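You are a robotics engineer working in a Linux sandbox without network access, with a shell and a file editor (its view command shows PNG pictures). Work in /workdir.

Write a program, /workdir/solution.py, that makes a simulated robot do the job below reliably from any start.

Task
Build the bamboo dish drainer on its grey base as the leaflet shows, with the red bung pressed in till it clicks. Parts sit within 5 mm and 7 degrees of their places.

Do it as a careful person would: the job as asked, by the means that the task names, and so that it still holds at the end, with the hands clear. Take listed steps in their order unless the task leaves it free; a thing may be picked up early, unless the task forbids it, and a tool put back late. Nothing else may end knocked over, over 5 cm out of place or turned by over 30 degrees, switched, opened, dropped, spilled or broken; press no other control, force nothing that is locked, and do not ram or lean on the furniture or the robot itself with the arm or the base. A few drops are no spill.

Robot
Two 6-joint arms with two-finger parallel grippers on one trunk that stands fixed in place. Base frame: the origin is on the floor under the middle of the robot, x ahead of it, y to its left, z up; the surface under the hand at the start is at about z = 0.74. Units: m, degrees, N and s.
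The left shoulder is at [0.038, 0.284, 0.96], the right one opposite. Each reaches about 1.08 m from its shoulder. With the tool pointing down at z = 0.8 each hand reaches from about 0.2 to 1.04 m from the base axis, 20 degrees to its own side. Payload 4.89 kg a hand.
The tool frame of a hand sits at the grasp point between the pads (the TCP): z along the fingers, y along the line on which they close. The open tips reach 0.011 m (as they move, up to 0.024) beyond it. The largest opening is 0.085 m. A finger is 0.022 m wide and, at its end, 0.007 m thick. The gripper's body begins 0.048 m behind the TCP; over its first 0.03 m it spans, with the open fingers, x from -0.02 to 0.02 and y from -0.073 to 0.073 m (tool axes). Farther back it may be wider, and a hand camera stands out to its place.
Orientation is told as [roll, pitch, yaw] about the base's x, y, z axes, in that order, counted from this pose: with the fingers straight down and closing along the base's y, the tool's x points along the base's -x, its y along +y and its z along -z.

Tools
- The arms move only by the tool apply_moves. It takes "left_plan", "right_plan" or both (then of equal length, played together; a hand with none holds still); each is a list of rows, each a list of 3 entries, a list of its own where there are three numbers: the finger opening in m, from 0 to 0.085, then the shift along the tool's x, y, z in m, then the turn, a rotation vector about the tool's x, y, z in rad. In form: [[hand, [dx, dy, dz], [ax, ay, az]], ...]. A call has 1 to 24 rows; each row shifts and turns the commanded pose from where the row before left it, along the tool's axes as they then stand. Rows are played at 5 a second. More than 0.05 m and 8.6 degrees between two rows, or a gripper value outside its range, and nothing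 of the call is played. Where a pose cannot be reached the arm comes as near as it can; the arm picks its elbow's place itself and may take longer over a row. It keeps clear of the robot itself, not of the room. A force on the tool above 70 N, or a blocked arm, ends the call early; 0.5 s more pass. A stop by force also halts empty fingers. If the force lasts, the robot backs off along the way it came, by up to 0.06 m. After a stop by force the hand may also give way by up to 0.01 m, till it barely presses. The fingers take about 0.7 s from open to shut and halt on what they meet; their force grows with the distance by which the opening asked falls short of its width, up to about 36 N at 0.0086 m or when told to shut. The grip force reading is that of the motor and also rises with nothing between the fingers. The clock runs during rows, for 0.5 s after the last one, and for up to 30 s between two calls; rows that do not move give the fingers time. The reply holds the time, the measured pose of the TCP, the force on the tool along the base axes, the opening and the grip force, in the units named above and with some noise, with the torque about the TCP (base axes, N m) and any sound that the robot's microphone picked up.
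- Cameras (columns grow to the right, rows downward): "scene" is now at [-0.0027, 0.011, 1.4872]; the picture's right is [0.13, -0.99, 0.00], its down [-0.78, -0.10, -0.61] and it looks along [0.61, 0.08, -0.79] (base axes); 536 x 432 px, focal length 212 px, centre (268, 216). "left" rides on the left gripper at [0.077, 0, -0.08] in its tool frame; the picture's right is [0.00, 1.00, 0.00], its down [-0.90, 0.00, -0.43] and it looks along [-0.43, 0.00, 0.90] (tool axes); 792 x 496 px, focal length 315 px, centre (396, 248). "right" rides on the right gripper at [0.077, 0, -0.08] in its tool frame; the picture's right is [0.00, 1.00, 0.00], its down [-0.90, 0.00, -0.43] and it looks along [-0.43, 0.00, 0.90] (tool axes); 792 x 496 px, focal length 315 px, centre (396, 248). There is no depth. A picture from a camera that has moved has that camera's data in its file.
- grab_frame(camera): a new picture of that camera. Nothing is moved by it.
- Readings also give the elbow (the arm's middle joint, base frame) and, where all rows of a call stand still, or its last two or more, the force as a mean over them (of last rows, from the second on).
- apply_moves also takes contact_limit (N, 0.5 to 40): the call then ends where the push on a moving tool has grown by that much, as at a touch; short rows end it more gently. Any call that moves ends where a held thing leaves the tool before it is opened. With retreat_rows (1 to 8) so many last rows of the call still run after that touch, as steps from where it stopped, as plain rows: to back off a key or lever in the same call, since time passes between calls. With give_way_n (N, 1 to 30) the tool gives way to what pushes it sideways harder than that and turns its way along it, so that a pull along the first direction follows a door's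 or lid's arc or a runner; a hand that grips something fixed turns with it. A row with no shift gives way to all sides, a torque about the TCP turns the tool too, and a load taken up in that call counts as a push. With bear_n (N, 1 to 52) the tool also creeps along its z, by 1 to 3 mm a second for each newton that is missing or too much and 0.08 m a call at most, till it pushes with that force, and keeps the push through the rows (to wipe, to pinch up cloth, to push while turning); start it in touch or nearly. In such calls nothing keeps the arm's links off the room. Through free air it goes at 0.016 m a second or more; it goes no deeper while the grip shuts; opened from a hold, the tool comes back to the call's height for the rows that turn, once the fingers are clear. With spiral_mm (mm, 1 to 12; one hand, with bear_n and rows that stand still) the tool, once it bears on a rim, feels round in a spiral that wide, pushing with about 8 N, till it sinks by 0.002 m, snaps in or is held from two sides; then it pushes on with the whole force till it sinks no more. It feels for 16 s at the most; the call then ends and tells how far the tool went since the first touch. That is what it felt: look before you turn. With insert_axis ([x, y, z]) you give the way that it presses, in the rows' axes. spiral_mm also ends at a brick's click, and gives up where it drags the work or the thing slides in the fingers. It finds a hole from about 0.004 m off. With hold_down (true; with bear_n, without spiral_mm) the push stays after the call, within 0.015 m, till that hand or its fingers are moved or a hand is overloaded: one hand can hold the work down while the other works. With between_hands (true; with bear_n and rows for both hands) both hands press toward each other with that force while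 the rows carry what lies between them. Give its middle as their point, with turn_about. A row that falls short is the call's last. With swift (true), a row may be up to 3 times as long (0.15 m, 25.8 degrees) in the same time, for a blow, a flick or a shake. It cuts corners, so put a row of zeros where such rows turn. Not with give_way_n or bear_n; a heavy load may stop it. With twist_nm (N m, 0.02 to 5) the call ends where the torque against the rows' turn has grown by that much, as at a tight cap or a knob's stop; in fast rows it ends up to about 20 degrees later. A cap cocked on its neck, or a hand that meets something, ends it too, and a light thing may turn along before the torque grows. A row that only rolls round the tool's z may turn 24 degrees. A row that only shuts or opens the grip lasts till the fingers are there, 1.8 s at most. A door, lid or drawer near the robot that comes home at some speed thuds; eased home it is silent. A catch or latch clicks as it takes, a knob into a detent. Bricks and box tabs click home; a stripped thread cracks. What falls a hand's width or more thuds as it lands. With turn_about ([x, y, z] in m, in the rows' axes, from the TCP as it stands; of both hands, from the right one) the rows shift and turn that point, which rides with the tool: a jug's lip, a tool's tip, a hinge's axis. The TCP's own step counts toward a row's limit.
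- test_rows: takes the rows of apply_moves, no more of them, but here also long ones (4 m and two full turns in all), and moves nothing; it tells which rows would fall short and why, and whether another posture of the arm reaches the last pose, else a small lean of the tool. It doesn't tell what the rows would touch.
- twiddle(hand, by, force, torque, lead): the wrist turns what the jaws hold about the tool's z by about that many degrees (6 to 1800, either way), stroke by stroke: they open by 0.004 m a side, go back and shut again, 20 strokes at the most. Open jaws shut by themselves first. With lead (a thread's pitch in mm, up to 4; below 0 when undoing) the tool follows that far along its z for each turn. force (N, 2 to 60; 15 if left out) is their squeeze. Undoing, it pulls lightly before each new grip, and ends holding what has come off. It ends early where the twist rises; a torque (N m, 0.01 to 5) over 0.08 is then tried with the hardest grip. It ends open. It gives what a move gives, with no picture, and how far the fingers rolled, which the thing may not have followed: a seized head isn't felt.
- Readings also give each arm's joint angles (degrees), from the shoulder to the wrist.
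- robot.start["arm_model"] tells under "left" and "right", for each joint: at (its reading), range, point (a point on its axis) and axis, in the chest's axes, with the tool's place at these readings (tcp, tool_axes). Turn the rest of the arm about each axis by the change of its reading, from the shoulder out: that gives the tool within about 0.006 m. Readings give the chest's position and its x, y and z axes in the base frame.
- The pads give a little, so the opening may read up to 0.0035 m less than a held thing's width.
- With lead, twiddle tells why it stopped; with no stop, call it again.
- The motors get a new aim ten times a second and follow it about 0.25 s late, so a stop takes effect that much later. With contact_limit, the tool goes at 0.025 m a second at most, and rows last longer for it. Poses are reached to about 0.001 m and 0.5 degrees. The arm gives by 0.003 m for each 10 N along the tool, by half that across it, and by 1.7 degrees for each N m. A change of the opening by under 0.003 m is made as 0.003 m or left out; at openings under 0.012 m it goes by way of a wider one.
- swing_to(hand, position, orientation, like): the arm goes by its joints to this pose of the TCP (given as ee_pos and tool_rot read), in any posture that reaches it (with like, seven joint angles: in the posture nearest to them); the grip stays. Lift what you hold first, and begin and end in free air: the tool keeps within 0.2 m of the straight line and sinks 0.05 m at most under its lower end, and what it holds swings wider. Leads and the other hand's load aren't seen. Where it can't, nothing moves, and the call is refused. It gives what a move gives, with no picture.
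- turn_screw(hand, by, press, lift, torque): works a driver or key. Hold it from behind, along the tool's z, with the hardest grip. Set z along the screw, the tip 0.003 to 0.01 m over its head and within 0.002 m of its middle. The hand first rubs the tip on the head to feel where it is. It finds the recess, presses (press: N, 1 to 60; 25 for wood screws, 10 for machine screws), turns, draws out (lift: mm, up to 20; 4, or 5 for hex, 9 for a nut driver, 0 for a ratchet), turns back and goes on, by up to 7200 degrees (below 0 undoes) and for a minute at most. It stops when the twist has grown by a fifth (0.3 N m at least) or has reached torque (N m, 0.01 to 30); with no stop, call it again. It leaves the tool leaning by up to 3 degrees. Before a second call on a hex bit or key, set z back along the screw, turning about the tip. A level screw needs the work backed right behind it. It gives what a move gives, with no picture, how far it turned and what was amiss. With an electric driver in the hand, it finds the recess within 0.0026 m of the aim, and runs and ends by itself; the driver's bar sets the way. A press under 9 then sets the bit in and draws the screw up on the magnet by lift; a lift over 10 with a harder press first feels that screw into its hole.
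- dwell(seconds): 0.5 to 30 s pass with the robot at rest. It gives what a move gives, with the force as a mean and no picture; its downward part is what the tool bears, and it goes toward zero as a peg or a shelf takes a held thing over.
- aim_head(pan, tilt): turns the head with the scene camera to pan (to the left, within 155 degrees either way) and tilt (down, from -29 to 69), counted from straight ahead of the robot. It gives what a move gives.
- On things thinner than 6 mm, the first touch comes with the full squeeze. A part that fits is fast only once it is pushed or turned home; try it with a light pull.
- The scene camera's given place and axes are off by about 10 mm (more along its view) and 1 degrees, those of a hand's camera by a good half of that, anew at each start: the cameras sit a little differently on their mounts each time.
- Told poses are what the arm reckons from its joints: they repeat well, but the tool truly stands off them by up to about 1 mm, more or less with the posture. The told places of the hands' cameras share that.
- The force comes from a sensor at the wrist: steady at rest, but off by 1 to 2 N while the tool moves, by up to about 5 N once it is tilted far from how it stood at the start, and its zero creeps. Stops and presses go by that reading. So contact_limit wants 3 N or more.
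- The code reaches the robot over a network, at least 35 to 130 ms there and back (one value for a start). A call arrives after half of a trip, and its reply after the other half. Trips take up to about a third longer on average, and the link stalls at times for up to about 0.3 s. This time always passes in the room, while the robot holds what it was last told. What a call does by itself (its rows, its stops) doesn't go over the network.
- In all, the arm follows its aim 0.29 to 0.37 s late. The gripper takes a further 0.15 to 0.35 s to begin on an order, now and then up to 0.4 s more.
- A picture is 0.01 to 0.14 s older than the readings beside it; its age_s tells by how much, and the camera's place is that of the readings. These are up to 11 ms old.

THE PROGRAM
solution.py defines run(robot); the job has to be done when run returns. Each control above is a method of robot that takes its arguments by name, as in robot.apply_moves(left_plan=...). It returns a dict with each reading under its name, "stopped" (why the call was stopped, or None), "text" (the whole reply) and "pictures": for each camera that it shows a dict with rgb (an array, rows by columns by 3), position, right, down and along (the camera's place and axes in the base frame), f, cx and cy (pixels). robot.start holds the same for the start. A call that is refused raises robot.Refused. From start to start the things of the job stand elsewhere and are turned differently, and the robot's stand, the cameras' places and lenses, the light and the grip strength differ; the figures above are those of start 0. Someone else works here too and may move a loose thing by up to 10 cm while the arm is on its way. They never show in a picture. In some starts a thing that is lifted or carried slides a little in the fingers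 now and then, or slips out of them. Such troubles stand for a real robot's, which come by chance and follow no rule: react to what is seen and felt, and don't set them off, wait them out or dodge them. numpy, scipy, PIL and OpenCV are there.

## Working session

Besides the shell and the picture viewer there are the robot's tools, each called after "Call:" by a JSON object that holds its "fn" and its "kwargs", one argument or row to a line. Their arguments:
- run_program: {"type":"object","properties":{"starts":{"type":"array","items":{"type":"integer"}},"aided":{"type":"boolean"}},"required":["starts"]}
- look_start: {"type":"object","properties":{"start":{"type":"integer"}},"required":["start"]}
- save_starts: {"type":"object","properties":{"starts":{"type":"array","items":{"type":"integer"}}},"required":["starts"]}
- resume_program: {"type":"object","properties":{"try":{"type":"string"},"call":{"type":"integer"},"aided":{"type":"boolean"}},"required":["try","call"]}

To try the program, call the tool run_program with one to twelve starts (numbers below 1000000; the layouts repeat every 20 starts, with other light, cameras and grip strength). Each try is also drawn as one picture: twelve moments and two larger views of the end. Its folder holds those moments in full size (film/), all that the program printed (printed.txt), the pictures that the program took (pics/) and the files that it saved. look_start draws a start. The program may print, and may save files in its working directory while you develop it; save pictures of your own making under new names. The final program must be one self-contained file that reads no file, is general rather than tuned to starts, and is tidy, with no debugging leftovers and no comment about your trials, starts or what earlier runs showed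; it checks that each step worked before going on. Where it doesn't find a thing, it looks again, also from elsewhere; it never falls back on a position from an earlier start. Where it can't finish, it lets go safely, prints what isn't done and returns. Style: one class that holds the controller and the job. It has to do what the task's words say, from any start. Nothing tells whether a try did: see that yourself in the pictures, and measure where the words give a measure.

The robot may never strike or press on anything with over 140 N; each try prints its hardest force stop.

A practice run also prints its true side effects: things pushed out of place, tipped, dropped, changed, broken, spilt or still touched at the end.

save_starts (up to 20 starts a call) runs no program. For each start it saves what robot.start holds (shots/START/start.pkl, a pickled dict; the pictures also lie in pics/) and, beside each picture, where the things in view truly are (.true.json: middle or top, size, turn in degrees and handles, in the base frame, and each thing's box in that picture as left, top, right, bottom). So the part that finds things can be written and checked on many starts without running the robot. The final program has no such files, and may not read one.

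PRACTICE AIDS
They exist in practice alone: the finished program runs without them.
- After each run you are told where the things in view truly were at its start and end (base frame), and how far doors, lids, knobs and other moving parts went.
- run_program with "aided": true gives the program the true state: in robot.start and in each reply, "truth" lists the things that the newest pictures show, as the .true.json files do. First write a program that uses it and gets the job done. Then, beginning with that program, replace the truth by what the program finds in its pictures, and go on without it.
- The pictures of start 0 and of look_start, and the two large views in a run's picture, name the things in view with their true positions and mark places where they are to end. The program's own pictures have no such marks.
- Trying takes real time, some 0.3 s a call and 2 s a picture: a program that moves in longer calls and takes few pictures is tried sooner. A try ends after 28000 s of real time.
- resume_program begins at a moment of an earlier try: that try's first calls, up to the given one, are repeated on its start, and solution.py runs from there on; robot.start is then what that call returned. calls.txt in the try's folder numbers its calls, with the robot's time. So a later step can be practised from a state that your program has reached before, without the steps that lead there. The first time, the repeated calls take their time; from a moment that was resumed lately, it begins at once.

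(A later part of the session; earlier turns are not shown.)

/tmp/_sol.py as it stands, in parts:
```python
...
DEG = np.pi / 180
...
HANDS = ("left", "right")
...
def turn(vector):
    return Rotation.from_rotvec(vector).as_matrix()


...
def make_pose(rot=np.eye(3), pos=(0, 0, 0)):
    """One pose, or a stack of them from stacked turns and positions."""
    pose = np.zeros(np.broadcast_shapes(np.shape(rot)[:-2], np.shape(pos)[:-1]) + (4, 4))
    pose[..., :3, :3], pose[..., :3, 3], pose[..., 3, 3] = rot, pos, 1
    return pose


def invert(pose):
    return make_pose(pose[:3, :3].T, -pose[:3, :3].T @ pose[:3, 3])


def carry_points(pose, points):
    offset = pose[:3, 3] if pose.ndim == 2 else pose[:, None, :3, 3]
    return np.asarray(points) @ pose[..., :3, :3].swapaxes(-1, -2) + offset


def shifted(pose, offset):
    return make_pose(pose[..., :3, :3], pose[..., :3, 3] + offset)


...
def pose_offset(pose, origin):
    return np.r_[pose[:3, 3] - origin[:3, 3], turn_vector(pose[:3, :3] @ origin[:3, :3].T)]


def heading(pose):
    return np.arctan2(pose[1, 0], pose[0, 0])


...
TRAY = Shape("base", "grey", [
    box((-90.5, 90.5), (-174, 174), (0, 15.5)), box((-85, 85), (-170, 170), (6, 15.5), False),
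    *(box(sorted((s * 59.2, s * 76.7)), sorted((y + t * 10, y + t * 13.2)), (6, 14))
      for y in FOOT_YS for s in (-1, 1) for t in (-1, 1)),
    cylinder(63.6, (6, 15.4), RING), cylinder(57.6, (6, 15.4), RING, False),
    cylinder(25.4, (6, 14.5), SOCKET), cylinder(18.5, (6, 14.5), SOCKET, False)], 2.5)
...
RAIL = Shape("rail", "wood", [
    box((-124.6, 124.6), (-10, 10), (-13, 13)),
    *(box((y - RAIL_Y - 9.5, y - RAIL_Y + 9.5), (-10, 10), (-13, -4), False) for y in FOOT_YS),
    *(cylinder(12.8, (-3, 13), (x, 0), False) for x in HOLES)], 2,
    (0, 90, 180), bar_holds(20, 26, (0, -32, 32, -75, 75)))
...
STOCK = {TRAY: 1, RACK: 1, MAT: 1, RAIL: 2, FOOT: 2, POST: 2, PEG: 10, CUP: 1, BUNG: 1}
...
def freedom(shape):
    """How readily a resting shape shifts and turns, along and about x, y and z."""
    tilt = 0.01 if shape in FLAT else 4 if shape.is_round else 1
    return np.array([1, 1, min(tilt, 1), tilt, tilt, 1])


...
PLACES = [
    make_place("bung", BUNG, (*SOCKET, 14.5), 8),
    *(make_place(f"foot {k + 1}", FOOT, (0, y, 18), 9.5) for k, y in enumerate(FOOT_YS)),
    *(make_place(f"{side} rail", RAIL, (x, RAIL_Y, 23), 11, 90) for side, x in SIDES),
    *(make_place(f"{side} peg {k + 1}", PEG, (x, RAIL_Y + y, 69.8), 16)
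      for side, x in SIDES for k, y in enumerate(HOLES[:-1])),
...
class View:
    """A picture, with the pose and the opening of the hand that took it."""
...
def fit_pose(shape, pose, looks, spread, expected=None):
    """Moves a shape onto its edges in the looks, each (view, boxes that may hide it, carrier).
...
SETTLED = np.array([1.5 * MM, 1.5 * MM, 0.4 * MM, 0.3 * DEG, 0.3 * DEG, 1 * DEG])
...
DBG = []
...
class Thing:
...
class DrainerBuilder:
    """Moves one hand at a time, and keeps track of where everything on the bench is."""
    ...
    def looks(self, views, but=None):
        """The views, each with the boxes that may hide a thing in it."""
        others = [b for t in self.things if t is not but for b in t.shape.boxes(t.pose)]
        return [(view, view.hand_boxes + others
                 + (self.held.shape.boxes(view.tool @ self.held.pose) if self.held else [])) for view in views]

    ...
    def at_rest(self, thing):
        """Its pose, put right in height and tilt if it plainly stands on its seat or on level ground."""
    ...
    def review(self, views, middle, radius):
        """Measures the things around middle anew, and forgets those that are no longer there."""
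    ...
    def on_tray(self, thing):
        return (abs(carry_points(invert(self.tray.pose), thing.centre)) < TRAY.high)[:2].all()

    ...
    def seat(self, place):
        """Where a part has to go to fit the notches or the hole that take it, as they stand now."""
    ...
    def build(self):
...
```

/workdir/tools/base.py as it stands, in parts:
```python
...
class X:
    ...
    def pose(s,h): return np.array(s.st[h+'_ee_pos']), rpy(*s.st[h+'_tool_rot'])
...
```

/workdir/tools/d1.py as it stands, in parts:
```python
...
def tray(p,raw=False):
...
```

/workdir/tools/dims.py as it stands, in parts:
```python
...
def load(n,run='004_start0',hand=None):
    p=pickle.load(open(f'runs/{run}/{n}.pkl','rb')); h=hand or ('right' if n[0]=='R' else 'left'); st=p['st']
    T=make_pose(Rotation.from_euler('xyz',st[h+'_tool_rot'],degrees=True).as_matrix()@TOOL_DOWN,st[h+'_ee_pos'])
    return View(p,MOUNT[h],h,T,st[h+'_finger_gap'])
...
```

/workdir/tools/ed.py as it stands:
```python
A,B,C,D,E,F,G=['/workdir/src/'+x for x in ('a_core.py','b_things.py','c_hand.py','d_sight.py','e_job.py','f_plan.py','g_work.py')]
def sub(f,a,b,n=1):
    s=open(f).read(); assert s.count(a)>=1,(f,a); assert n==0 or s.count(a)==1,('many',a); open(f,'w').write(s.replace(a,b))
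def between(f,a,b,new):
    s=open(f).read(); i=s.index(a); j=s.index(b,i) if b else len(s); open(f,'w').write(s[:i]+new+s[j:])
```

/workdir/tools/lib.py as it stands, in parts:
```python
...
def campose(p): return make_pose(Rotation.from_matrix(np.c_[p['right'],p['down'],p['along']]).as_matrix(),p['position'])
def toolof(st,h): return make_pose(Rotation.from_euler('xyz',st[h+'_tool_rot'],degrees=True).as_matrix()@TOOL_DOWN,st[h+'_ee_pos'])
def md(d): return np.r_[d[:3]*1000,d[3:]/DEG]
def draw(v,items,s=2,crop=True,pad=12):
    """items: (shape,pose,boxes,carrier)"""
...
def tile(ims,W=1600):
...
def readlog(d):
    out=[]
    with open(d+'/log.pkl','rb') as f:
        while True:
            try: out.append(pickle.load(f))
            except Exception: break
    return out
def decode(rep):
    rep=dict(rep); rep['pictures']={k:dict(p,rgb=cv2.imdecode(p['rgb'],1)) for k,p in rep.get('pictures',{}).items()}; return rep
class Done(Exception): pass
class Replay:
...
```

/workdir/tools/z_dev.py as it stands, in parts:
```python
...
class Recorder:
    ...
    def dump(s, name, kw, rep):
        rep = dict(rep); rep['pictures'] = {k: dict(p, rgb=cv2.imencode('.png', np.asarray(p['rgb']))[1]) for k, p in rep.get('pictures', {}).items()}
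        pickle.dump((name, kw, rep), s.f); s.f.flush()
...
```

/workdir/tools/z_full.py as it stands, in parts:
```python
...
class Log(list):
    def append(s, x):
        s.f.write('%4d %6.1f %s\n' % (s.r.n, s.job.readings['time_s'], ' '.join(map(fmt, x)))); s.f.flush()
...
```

View /workdir/v/pp.png

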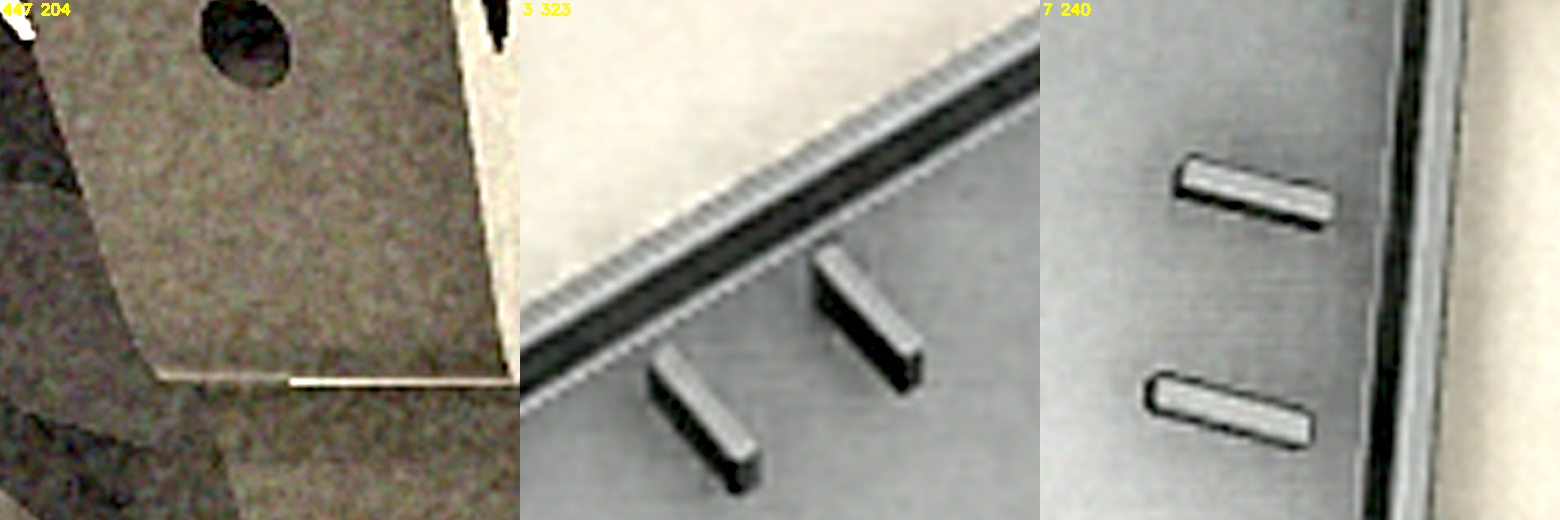

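```bash
cd /workdir; ls runs; for d in runs/00[3-6]*; do grep -il spiral $d/* 2>/dev/null; done; grep -i -n "spiral\|felt\|sank\|sink" runs/006*/printed.txt | cut -c1-400 | head -20; grep -n spiral runs/006*/calls.txt | cut -c1-300 | head; sed -n 1,67p tools/exp1.py | grep -n -i "spiral" 
```

```text
002_start1
003_start0
004_start0
005_start0
006_start0
007_start0
007_start3
008_start1
008_start12
008_start15
008_start16
008_start17
008_start18
008_start19
008_start2
008_start4
008_start7
009_start19
009_start2
009_start4
runs/006_start0/printed.txt
runs/006_start0/solution.py
8:spiral [630.2  37.3 769.8] F [-4.2, -1.8, 9.3] [0.11, 0.08, -0.11] gap 0.018 36.1 t 34.4  []
23:spiral [632.2 245.9 770.1] F [-0.1, -0.5, 0.6] [0.0, 0.03, 0.01] gap 0.018 35.3 t 64.6 stopped in row 3 (left hand): it sank and bears again, or is held from two sides; the commanded pose is now the measured one []
24:    ['the left tool went since the first touch: [-0.0034, -0.0018, -0.0048]', 'stops so far: 2, the hardest at 84 N', 'stopped in row 3 (left hand): it sank and bears again, or is held from two sides; the commanded pose is now the measured one']
67:spiral [668.2 219.6 811.9] F [1.5, 1.3, 0.2] [0.04, 0.19, 0.01] gap 0.0121 35.8 t 147.8 stopped in row 3 (right hand): it sank and bears again, or is held from two sides; the commanded pose is now the measured one []
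68:    ['the right tool went since the first touch: [-0.0011, -0.0033, 0.0003]', 'stops so far: 4, the hardest at 84 N', 'stopped in row 3 (right hand): it sank and bears again, or is held from two sides; the commanded pose is now the measured one']
82:spiral [671.2 186.8 821.3] F [1.7, 0.0, 2.0] [-0.11, 0.28, 0.01] gap 0.0121 36.6 t 188.5 stopped in row 3 (right hand): it sank and bears again, or is held from two sides; the commanded pose is now the measured one []
83:    ['the right tool went since the first touch: [0.0, -0.0026, -0.0184]', 'stops so far: 4, the hardest at 84 N', 'stopped in row 3 (right hand): it sank and bears again, or is held from two sides; the commanded pose is now the measured one']
97:spiral [672.2 157.1 832.8] F [1.8, -2.2, 4.0] [0.09, 0.33, 0.02] gap 0.0121 35.7 t 231.2  []
112:spiral [673.5 123.  821.5] F [1.3, -0.8, 2.0] [-0.08, 0.23, 0.02] gap 0.0121 35.4 t 273.3 stopped in row 3 (right hand): it sank and bears again, or is held from two sides; the commanded pose is now the measured one []
113:    ['the right tool went since the first touch: [0.0004, -0.0023, -0.0181]', 'stops so far: 4, the hardest at 84 N', 'stopped in row 3 (right hand): it sank and bears again, or is held from two sides; the commanded pose is now the measured one']
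127:spiral [677.2  94.6 838.6] F [0.3, 0.2, 5.8] [0.13, 0.13, -0.02] gap 0.0121 36.0 t 313.6  []
18:        if say: print(say,s.tool(h)[:3,3]*1000,'F',s.st[h+'_force'],s.st[h+'_wrist_torque'],'gap',s.st[h+'_finger_gap'],s.st[h+'_grip_force'],'t',s.st['time_s'],(s.st['stopped'] or '')[:170 if 'bear_n' in kw else 30],[(k,v) for k,v in s.st.items() if 'sound' in k or 'hear' in k or 'spiral' in k or 'felt' in k])
51:            x.go(h,x.aim[h],rest=2,bear_n=8,spiral_mm=3,say='spiral'); print('   ',[l for l in x.st['text'].split('\n') if not l.startswith(('left','right','chest','head','time'))]); z=((x.tool(h)@held)-goal)[2,3]; print('  above',z*1000)
```

```bash
cd /workdir; cat > /tmp/q.py <<'EOF'
exec(open('/workdir/tools/lib.py').read())
np.set_printoptions(precision=3)
L=readlog('/workdir/runs/009_start19')
st=L[0][2]; M={h:invert(toolof(st,h))@campose(st['pictures'][h]) for h in HANDS}
AM=st['arm_model']
def jac(h,q):
    m=AM[h]; J=m['joints'] if 'joints' in m else m
    T=np.eye(4); ax=[];pt=[]
    for j,qq in zip(J,q):
        a,p=np.array(j['axis']),np.array(j['point'])
        ax.append(T[:3,:3]@a); pt.append(carry_points(T,p))
        R=turn(a*(qq-j['at'])*DEG); T=T@make_pose(R,p-R@p)
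    tcp=carry_points(T,np.array(m['tcp']))
    return np.array([np.r_[np.cross(a,tcp-p),a] for a,p in zip(ax,pt)]).T
print({k:(v if k!='joints' else v[:3]) for k,v in AM['right'].items()})
aim={h:toolof(st,h) for h in HANDS}; last=st; ok={h:True for h in HANDS}; prev=None
for n,(name,kw,rep) in enumerate(L[:120]):
    if name=='apply_moves':
        h='left' if 'left_plan' in kw else 'right'; a0=aim[h]
        for o,d,r in kw[h+'_plan']: aim[h]=aim[h]@make_pose(turn(np.array(r)),d)
        if rep['stopped']: aim[h]=toolof(rep,h)
        J=np.delete(jac(h,rep[h+'_joint angles']),2,1)
        if n>28 and n<75: print(n,'cmd dq',np.linalg.solve(J,pose_offset(aim[h],a0))/DEG,'q',np.delete(rep[h+'_joint angles'],2),'err',md(pose_offset(toolof(rep,h),aim[h]))[:3],'S' if rep['stopped'] else '')
        last=rep
    elif name=='grab_frame' and n<40:
        h=kw['camera']; t=campose(rep['pictures'][h])@invert(M[h])
        J=np.delete(jac(h,last[h+'_joint angles']),2,1)
        print('   pic',n,h,np.linalg.solve(J,pose_offset(t,aim[h]))/DEG, md(pose_offset(t,aim[h])))
EOF
python3 /tmp/q.py
```

```text
{'at': [-9.19, 7.54, 0.0, 94.51, 102.09, 90.14, -9.27], 'range': [[-170.0, 170.0], [-95.0, 112.0], [0.0, 0.0], [2.0, 164.0], [-66.0, 273.0], [-170.0, 170.0], [-175.0, 175.0]], 'point': [[0.06, -0.42, 0.0], [0.082, -0.2838, 0.0], [0.082, -0.2838, 0.0], [0.1162, -0.422, 0.4213], [0.4946, -0.4832, 0.3395], [0.5149, -0.3578, 0.3395], [0.6136, -0.374, 0.2396]], 'axis': [[0.0, 0.0, 1.0], [0.1596, 0.9872, 0.0], [0.0, 0.0, 0.0], [0.1596, 0.9872, 0.0], [-0.1596, -0.9872, 0.0], [-0.9872, 0.1596, -0.0009], [0.0005, -0.0025, -1.0]], 'slides': [False, False, False, False, False, False, False], 'tcp': [0.6137, -0.3744, 0.0976], 'tool_axes': [[-1.0, -0.0015, -0.0005], [-0.0015, 1.0, -0.0025], [0.0005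, -0.0025, -1.0]]}Traceback (most recent call last):
  File "/tmp/q.py", line 22, in <module>
    J=np.delete(jac(h,rep[h+'_joint angles']),2,1)
                ~~~^^^^^^^^^^^^^^^^^^^^^^^^^^
  File "/tmp/q.py", line 10, in jac
    a,p=np.array(j['axis']),np.array(j['point'])
                 ~^^^^^^^^
TypeError: string indices must be integers, not 'str'
```

```bash
cd /workdir; python3 - <<'EOF'
s=open('/tmp/q.py').read()
s=s.replace("J=m['joints'] if 'joints' in m else m","J=[dict(at=a,point=p,axis=x) for a,p,x in zip(m['at'],m['point'],m['axis'])]").replace("print({k:(v if k!='joints' else v[:3]) for k,v in AM['right'].items()})","")
open('/tmp/q.py','w').write(s)
EOF
python3 /tmp/q.py
```

```text
   pic 3 right [-0.061 -0.035  0.082  0.032 -0.158  0.053] [-0.141 -0.242 -0.238  0.119  0.107 -0.11 ]
   pic 5 right [-0.012 -0.06   0.133  0.098 -0.048  0.174] [-0.4   -0.211 -0.175  0.066  0.017 -0.181]
   pic 7 right [-0.042 -0.045  0.1   -0.042 -0.097  0.131] [-0.534 -0.474 -0.318  0.026  0.146 -0.17 ]
   pic 10 left [ 0.034  0.168 -0.289 -0.237 -0.115  0.073] [ 0.767 -1.058  0.184 -0.082  0.148  0.036]
   pic 12 left [-0.06   0.014 -0.058  0.006  0.017 -0.264] [ 0.774  0.453  0.345  0.024 -0.061 -0.201]
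   pic 14 left [ 0.074  0.037 -0.179 -0.378  0.153 -0.068] [-0.437  0.041  0.391  0.234  0.168 -0.138]
   pic 16 left [-0.043  0.138 -0.127 -0.107 -0.142 -0.025] [ 0.668  0.147 -0.083 -0.183  0.011  0.017]
   pic 18 left [-0.001  0.123 -0.161 -0.156  0.088 -0.025] [ 0.221  0.533  0.261  0.03   0.145 -0.016]
   pic 20 left [ 0.029  0.009 -0.06  -0.164  0.037 -0.239] [-0.39  -0.171  0.163  0.008  0.14  -0.266]
   pic 23 right [ 0.158 -0.007  0.097  0.067  0.159  0.017] [-0.689  0.539 -0.585 -0.159 -0.021  0.14 ]
   pic 25 right [-0.159 -0.116  0.091 -0.131 -0.151  0.207] [-0.842 -0.53  -0.269  0.164  0.115 -0.351]
   pic 27 right [-0.169  0.049 -0.059 -0.393 -0.163 -0.109] [-0.865 -0.449 -0.498  0.223  0.34  -0.058]
   pic 29 right [ 0.018 -0.092  0.211  0.172 -0.011 -0.106] [-0.897  0.136 -0.123  0.017 -0.051  0.124]
30 cmd dq [ 0.442  0.055 -0.117 -0.292  0.78   0.588] q [  8.1  37.6  91.6 129.5  90.8   2.4] err [-0.441 -0.536  0.174] 
31 cmd dq [0.054 0.017 0.056 0.072 0.    0.054] q [  8.2  37.7  91.6 129.6  90.8   2.5] err [-0.314 -0.107 -0.46 ] 
32 cmd dq [-0.099  2.708  0.582  3.291 -0.001 -0.099] q [  8.1  40.3  92.4 133.   90.8   2.4] err [-0.76  -0.315 -0.431] 
33 cmd dq [ 0.  0. -0. -0. -0.  0.] q [  8.1  40.4  92.  132.2  90.8   2.4] err [-0.66  -0.315 -0.531] 
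34 cmd dq [ 0.    -1.735 -0.553 -2.288 -0.     0.   ] q [  8.1  38.6  91.5 129.9  90.8   2.4] err [-0.883 -0.321  0.17 ] 
35 cmd dq [21.552 -3.851  2.855 -0.961 -1.08  -2.341] q [ 27.4  30.2 103.1 133.3  89.9  -2.2] err [-1.038 -0.224 -0.334] 
   pic 36 right [-0.007 -0.114  0.239  0.205 -0.086  0.218] [-0.986 -0.186 -0.055  0.113 -0.031 -0.225]
37 cmd dq [0.077 1.566 1.215 3.552 0.014 0.077] q [ 27.5  31.9 104.  136.4  90.1  -2.1] err [-0.539  0.158 -0.728] 
   pic 38 right [ 0.042  0.101 -0.116 -0.233  0.037  0.283] [-0.41   0.112 -0.719 -0.131  0.178 -0.241]
39 cmd dq [-0.014  0.324  0.64   1.607 -0.02  -0.013] q [ 27.5  32.1 104.9 138.4  90.   -2.1] err [-0.703  0.344 -0.135] 
40 cmd dq [-0.026 -0.029  0.087  0.058 -0.001 -0.026] q [ 27.4  32.1 105.  138.6  90.   -2.2] err [-0.36   0.173 -0.677] 
41 cmd dq [ 0.019 -0.062  0.028 -0.034  0.     0.019] q [ 27.5  31.9 105.1 138.5  90.   -2.1] err [-1.036 -0.079  0.023] 
42 cmd dq [-0.003  0.098 -0.077  0.02  -0.    -0.003] q [ 27.4  32.1 105.  138.6  90.   -2.2] err [-0.41   0.008 -0.897] 
43 cmd dq [0.027 0.065 0.32  0.572 0.018 0.232] q [ 27.4  32.2 105.  138.7  90.   -2.2] err [0. 0. 0.] S
44 cmd dq [-0.     0.01   0.003  0.013 -0.     0.   ] q [ 27.4  32.2 105.  138.8  90.   -2.2] err [0. 0. 0.] S
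45 cmd dq [-0.    -0.174 -0.044 -0.218 -0.    -0.   ] q [ 27.4  32.1 105.  138.6  90.   -2.2] err [ 0.2    0.    -1.001] 
46 cmd dq [-0.04   0.084 -0.191 -0.196 -0.048 -0.039] q [ 27.4  32.2 104.9 138.6  90.   -2.2] err [ 0.306  0.134 -0.801] 
47 cmd dq [ 0.002 -0.09   0.029 -0.061  0.     0.002] q [ 27.4  32.1 104.8 138.4  90.   -2.2] err [ 0.55   0.242 -0.441] 
48 cmd dq [ 0.002 -0.009  0.05   0.042  0.     0.002] q [ 27.4  32.1 104.8 138.4  90.   -2.2] err [ 0.795  0.349 -0.381] 
49 cmd dq [ 0.002 -0.017  0.048  0.031  0.     0.002] q [ 27.4  32.  105.  138.5  90.   -2.2] err [-0.061  0.357 -0.202] 
50 cmd dq [0.036 0.216 0.197 0.502 0.048 0.035] q [ 27.4  32.2 105.1 138.8  90.   -2.2] err [0. 0. 0.] S
51 cmd dq [-0.009  0.015 -0.072 -0.056 -0.    -0.009] q [ 27.4  32.2 105.1 138.8  90.   -2.2] err [0. 0. 0.] S
52 cmd dq [-0.    -0.204 -0.053 -0.257 -0.    -0.   ] q [ 27.4  32.  105.  138.5  90.   -2.2] err [ 0.2   -0.1   -0.201] 
53 cmd dq [-0.069 -0.033  0.026 -0.097 -0.048 -0.068] q [ 27.4  32.1 104.7 137.8  89.8  -2.2] err [ 0.406  0.634 -0.201] 
54 cmd dq [-0.029 -0.073  0.099  0.027 -0.    -0.029] q [ 27.3  32.1 104.8 137.8  89.8  -2.3] err [ 0.63   0.142 -0.261] 
55 cmd dq [ 0.036 -0.008 -0.002 -0.01   0.001  0.036] q [ 27.3  32.1 104.8 137.8  89.8  -2.3] err [ 0.875 -0.151 -0.341] 
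56 cmd dq [ 0.036 -0.008 -0.002 -0.01   0.001  0.036] q [ 27.4  32.  104.8 137.9  89.8  -2.2] err [-0.081  0.457 -0.122] 
57 cmd dq [-0.011  0.606 -0.379 -0.187 -0.034 -0.012] q [ 27.4  32.5 104.8 138.3  89.8  -2.2] err [0. 0. 0.] S
58 cmd dq [ 0.004  0.034 -0.02   0.014  0.     0.004] q [ 27.4  32.5 104.8 138.3  89.8  -2.2] err [0. 0. 0.] S
59 cmd dq [ 0.    -0.417 -0.107 -0.524 -0.     0.   ] q [ 27.4  32.2 104.7 137.9  89.8  -2.2] err [-0.2    0.2   -0.701] 
60 cmd dq [ 0.082 -0.14   0.424  0.698  0.037  0.083] q [ 27.5  32.  105.2 138.7  90.   -2.1] err [-0.394 -0.366 -0.901] 
61 cmd dq [ 0.011 -0.032 -0.096 -0.128  0.     0.011] q [ 27.6  31.9 105.1 138.6  90.   -2.1] err [-0.91   0.242 -0.321] 
62 cmd dq [-0.058  0.041 -0.007  0.034 -0.001 -0.058] q [ 27.4  32.  105.1 138.5  90.   -2.2] err [-0.185 -0.131 -0.301] 
63 cmd dq [ 0.04  -0.015  0.044  0.029  0.001  0.04 ] q [ 27.5  31.9 105.2 138.6  90.   -2.1] err [-0.501 -0.543 -0.122] 
64 cmd dq [-0.019  0.436  0.184  0.709  0.046 -0.02 ] q [ 27.4  32.4 105.2 139.1  90.   -2.2] err [0. 0. 0.] S
65 cmd dq [ 0.  0. -0. -0. -0.  0.] q [ 27.4  32.4 105.2 139.1  90.   -2.2] err [0. 0. 0.] S
66 cmd dq [-0.    -0.419 -0.107 -0.526 -0.    -0.   ] q [ 27.4  32.  105.1 138.6  89.9  -2.2] err [-0.1   -0.1   -0.801] 
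67 cmd dq [ 0.063  0.117 -0.252 -0.224 -0.045  0.064] q [ 27.5  32.1 105.  138.6  90.   -2.1] err [-0.794 -0.266 -0.601] 
68 cmd dq [-0.01   0.012 -0.125 -0.113 -0.    -0.01 ] q [ 27.6  32.1 104.8 138.4  90.   -2. ] err [-0.53   0.722 -0.181] 
69 cmd dq [-0.06  -0.029  0.105  0.076 -0.001 -0.06 ] q [ 27.5  32.1 104.9 138.4  90.   -2.1] err [-0.245  0.569  0.159] 
70 cmd dq [0.009 0.013 0.045 0.058 0.    0.009] q [ 27.5  32.1 104.9 138.4  90.   -2.1] err [-0.001  0.597  0.478] 
71 cmd dq [0.037 0.13  0.171 0.294 0.152 0.036] q [ 27.5  32.3 105.  138.6  90.   -2.1] err [0. 0. 0.] S
72 cmd dq [-0.051 -0.025  0.106  0.177 -0.105 -0.051] q [ 27.4  32.2 105.1 138.8  90.   -2.2] err [0. 0. 0.] S
73 cmd dq [-0.    -0.214 -0.055 -0.27  -0.    -0.   ] q [ 27.5  32.  105.  138.5  89.9  -2.1] err [-0.1    1.3    0.199] 
74 cmd dq [-0.148  0.073 -0.17  -0.187 -0.051 -0.147] q [ 27.4  32.2 104.8 138.4  90.   -2.2] err [ 0.674  1.166 -0.201] 
```

```bash
cd /workdir; cat > /tmp/q.py <<'EOF'
exec(open('/workdir/tools/lib.py').read())
r=Replay('/workdir/runs/009_start2'); job=DrainerBuilder(r)
orig=job.review; S={}
def rev(views,middle,radius):
    S[r.n]=([(t.shape.name,t.pose.copy()) for t in job.things],(job.held.shape.name,job.held.pose.copy()) if job.held else None,[(v.hand,v.tool,v.gap) for v in views])
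    if r.n>=582: raise Done()
    orig(views,middle,radius)
job.review=rev
try: job.build()
except Done as e: print(e,r.n)
pickle.dump((S,job.mounts,job.bench),open('/tmp/s582.pkl','wb'))
EOF
time OMP_NUM_THREADS=1 python3 /tmp/q.py
```

```text
Trouble: the bung doesn't go in
Trouble: the bung doesn't go in
 582
real	0m36.138s
user	0m36.657s
sys	0m0.564s
```

```bash
cd /workdir; cat > /tmp/q.py <<'EOF'
exec(open('/workdir/tools/lib.py').read())
S,mounts,bench=pickle.load(open('/tmp/s582.pkl','rb')); L=readlog('/workdir/runs/009_start2'); SH={s.name:s for s in STOCK}
job=DrainerBuilder(Replay('/workdir/runs/009_start2')); job.mounts=mounts; job.bench=bench
print('bench',bench[:3,3]*1000,heading(bench)/DEG)
for n in S:
    if n>430 or n<45: print(n,S[n][2][0][0][0],md(pose_offset(S[n][0][0][1],bench))[[0,1,5]],end='; ')
ims=[]
for n in (580,582):
    th,held,vs=S[n]; job.things=[Thing(SH[a],p.copy()) for a,p in th]; job.tray=job.things[0]; job.held=Thing(SH[held[0]],held[1])
    h,tool,gap=vs[0]; v=View(decode(L[n][2])['pictures'][h],mounts[h],h,tool,gap)
    DBG.clear(); near=[t for t in job.things if job.on_tray(t)]
    ims.append(draw(v,[(t.shape,t.pose,job.looks([v],t)[0][1],np.eye(4)) for t in near],2,crop=False)[420:,400:1300])
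    rail=[t for t in near if t.shape is RAIL][0]; print(rail.centre*1000, job.at_rest(rail)[:3,3]*1000)
    job.review([v],job.seat(PLACES[5])[:3,3],.03)
    for d in DBG: print(d[1:4],md(d[4]))
    ims.append(draw(v,[(t.shape,t.pose,job.looks([v],t)[0][1],np.eye(4)) for t in near],2,crop=False)[420:,400:1300])
cv2.imwrite('v/pp.png',tile(ims,1800))
EOF
OMP_NUM_THREADS=1 python3 /tmp/q.py
```

```text
bench [580.02 107.96 739.53] -0.10839326571139188
20 l [0. 0. 0.]; 27 r [0. 0. 0.]; 29 r [ 0.68  0.45 -0.05]; 37 r [ 0.68  0.45 -0.05]; 39 r [-0.32 -0.3   0.12]; 437 r [ 0.05 -0.39  0.09]; 439 r [ 0.05 -0.39  0.09]; 445 r [ 0.05 -0.39  0.09]; 447 r [ 0.36 -0.01  0.09]; 472 r [0.65 0.18 0.01]; 475 l [0.65 0.45 0.01]; 481 l [0.65 0.45 0.01]; 483 l [ 0.72  0.51 -0.27]; 513 l [ 1.1   0.43 -0.41]; 515 l [ 0.81  0.55 -0.05]; 521 l [ 0.81  0.55 -0.05]; 523 l [0.73 0.6  0.07]; 531 l [1.04 0.41 0.02]; 533 l [0.82 0.7  0.04]; 539 l [0.82 0.7  0.04]; 541 l [ 0.34  1.34 -0.06]; 549 l [ 0.25  1.29 -0.14]; 551 l [0.24 0.36 0.09]; 560 l [0.24 0.36 0.09]; 562 l [ 0.73  0.84 -0.04]; 571 l [ 0.58  1.51 -0.03]; 574 r [0.48 1.18 0.02]; 580 r [0.48 1.18 0.02]; 582 r [0.54 0.2  0.07]; [623.36 142.91 762.36] [623.36 142.91 762.53]
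('base', np.float64(0.9777777777777777), 270) [ 0.07 -0.98 -0.   -0.    0.    0.05]
('foot', np.float64(0.9973528779690757), 87) [ 0.   -0.02 -0.36 -0.04  0.01 -0.03]
('rail', np.float64(0.9654255319148937), 376) [ 0.44  1.31 -0.87 -0.1  -0.27 -0.06]
[623.39 143.35 761.7 ] [623.39 143.35 762.53]
('base', np.float64(0.9206043063096132), 274) [ 0.31 -0.5  -0.   -0.    0.   -0.04]
('foot', np.float64(0.9788490937362347), 89) [-0.   -0.92 -0.63 -0.07 -0.02  0.06]
('rail', np.float64(0.42084746367982406), 362) [-0.1   0.    0.03 -0.15 -0.    0.34]
```

View /workdir/v/pp.png

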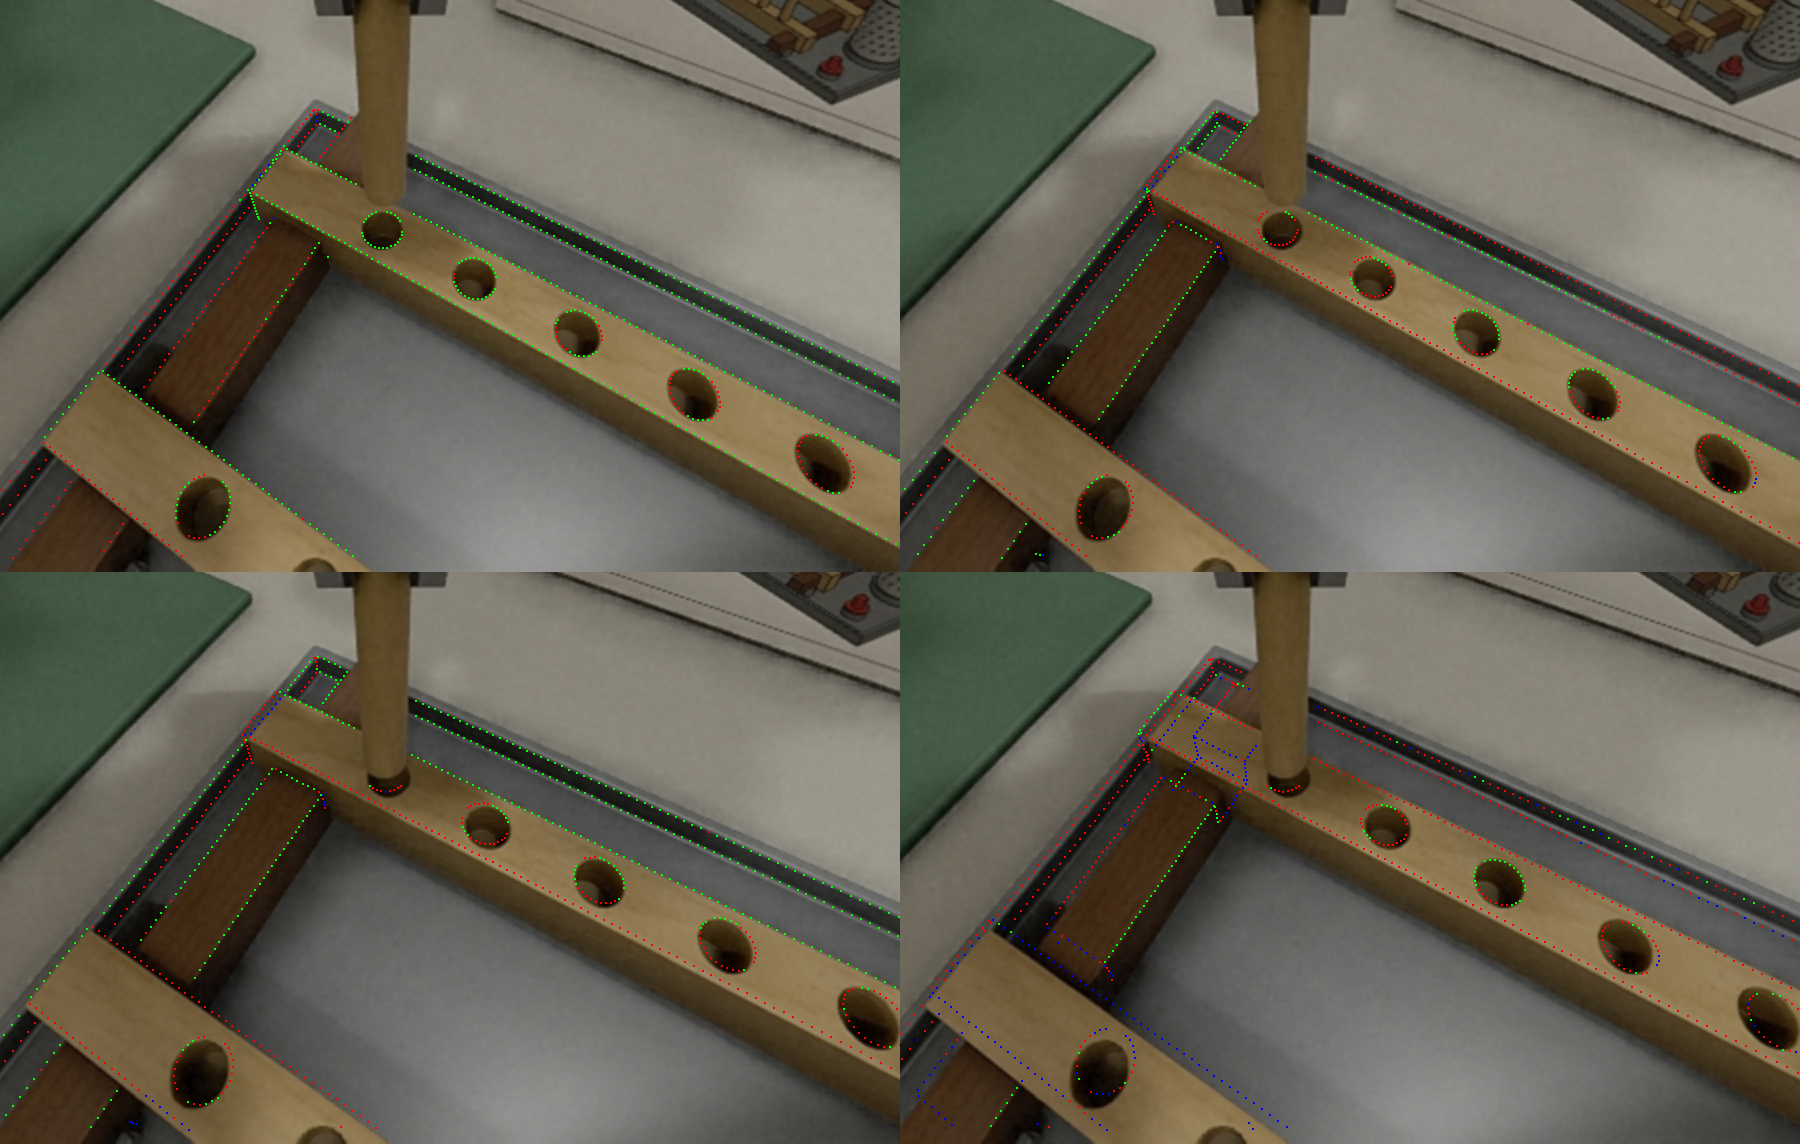

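```bash
cd /workdir; python3 - <<'EOF'
exec(open('tools/ed.py').read())
between(A,'def invert(pose):','def carry_points','''invert = np.linalg.inv


''')
EOF
cat > /tmp/q.py <<'EOF'
exec(open('/workdir/tools/lib.py').read())
S,mounts,bench=pickle.load(open('/tmp/s582.pkl','rb')); L=readlog('/workdir/runs/009_start2'); SH={s.name:s for s in STOCK}
st=L[0][2]; M={h:invert(toolof(st,h))@campose(st['pictures'][h]) for h in HANDS}
job=DrainerBuilder(Replay('/workdir/runs/009_start2')); job.mounts=mounts; job.bench=bench
def on(p): return make_pose(Rotation.from_matrix(p[:3,:3]).as_matrix(),p[:3,3])
ims=[]
for n in (483,447):
    th,held,vs=S[n]; job.things=[Thing(SH[a],on(p)) for a,p in th]; job.tray=job.things[0]; job.held=Thing(SH[held[0]],held[1]) if held else None
    job.tray.pose=shifted(bench,[.0006,.0004,0])
    h,tool,gap=vs[0]; pic=decode(L[n][2])['pictures'][h]; v=View(pic,mounts[h],h,campose(pic)@invert(M[h]),gap)
    f=fit_pose(TRAY,job.tray.pose,job.looks([v],job.tray),SETTLED*freedom(TRAY)); print(n,f.share,f.count,md(pose_offset(f.pose,bench)))
    im=draw(v,[(TRAY,job.tray.pose,job.looks([v],job.tray)[0][1],np.eye(4))],3,crop=False)
    ims.append(im[180:1400,800:] if n==483 else im[500:1400,:1600])
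cv2.imwrite('v/pp.png',ims[0]); cv2.imwrite('v/pp2.png',ims[1])
EOF
OMP_NUM_THREADS=1 python3 /tmp/q.py
```

```text
483 0.6108374384236454 203 [ 0.88 -0.08 -0.    0.    0.   -0.19]
447 0.5671523399424693 403 [ 1.22  0.3  -0.    0.   -0.   -0.07]
```

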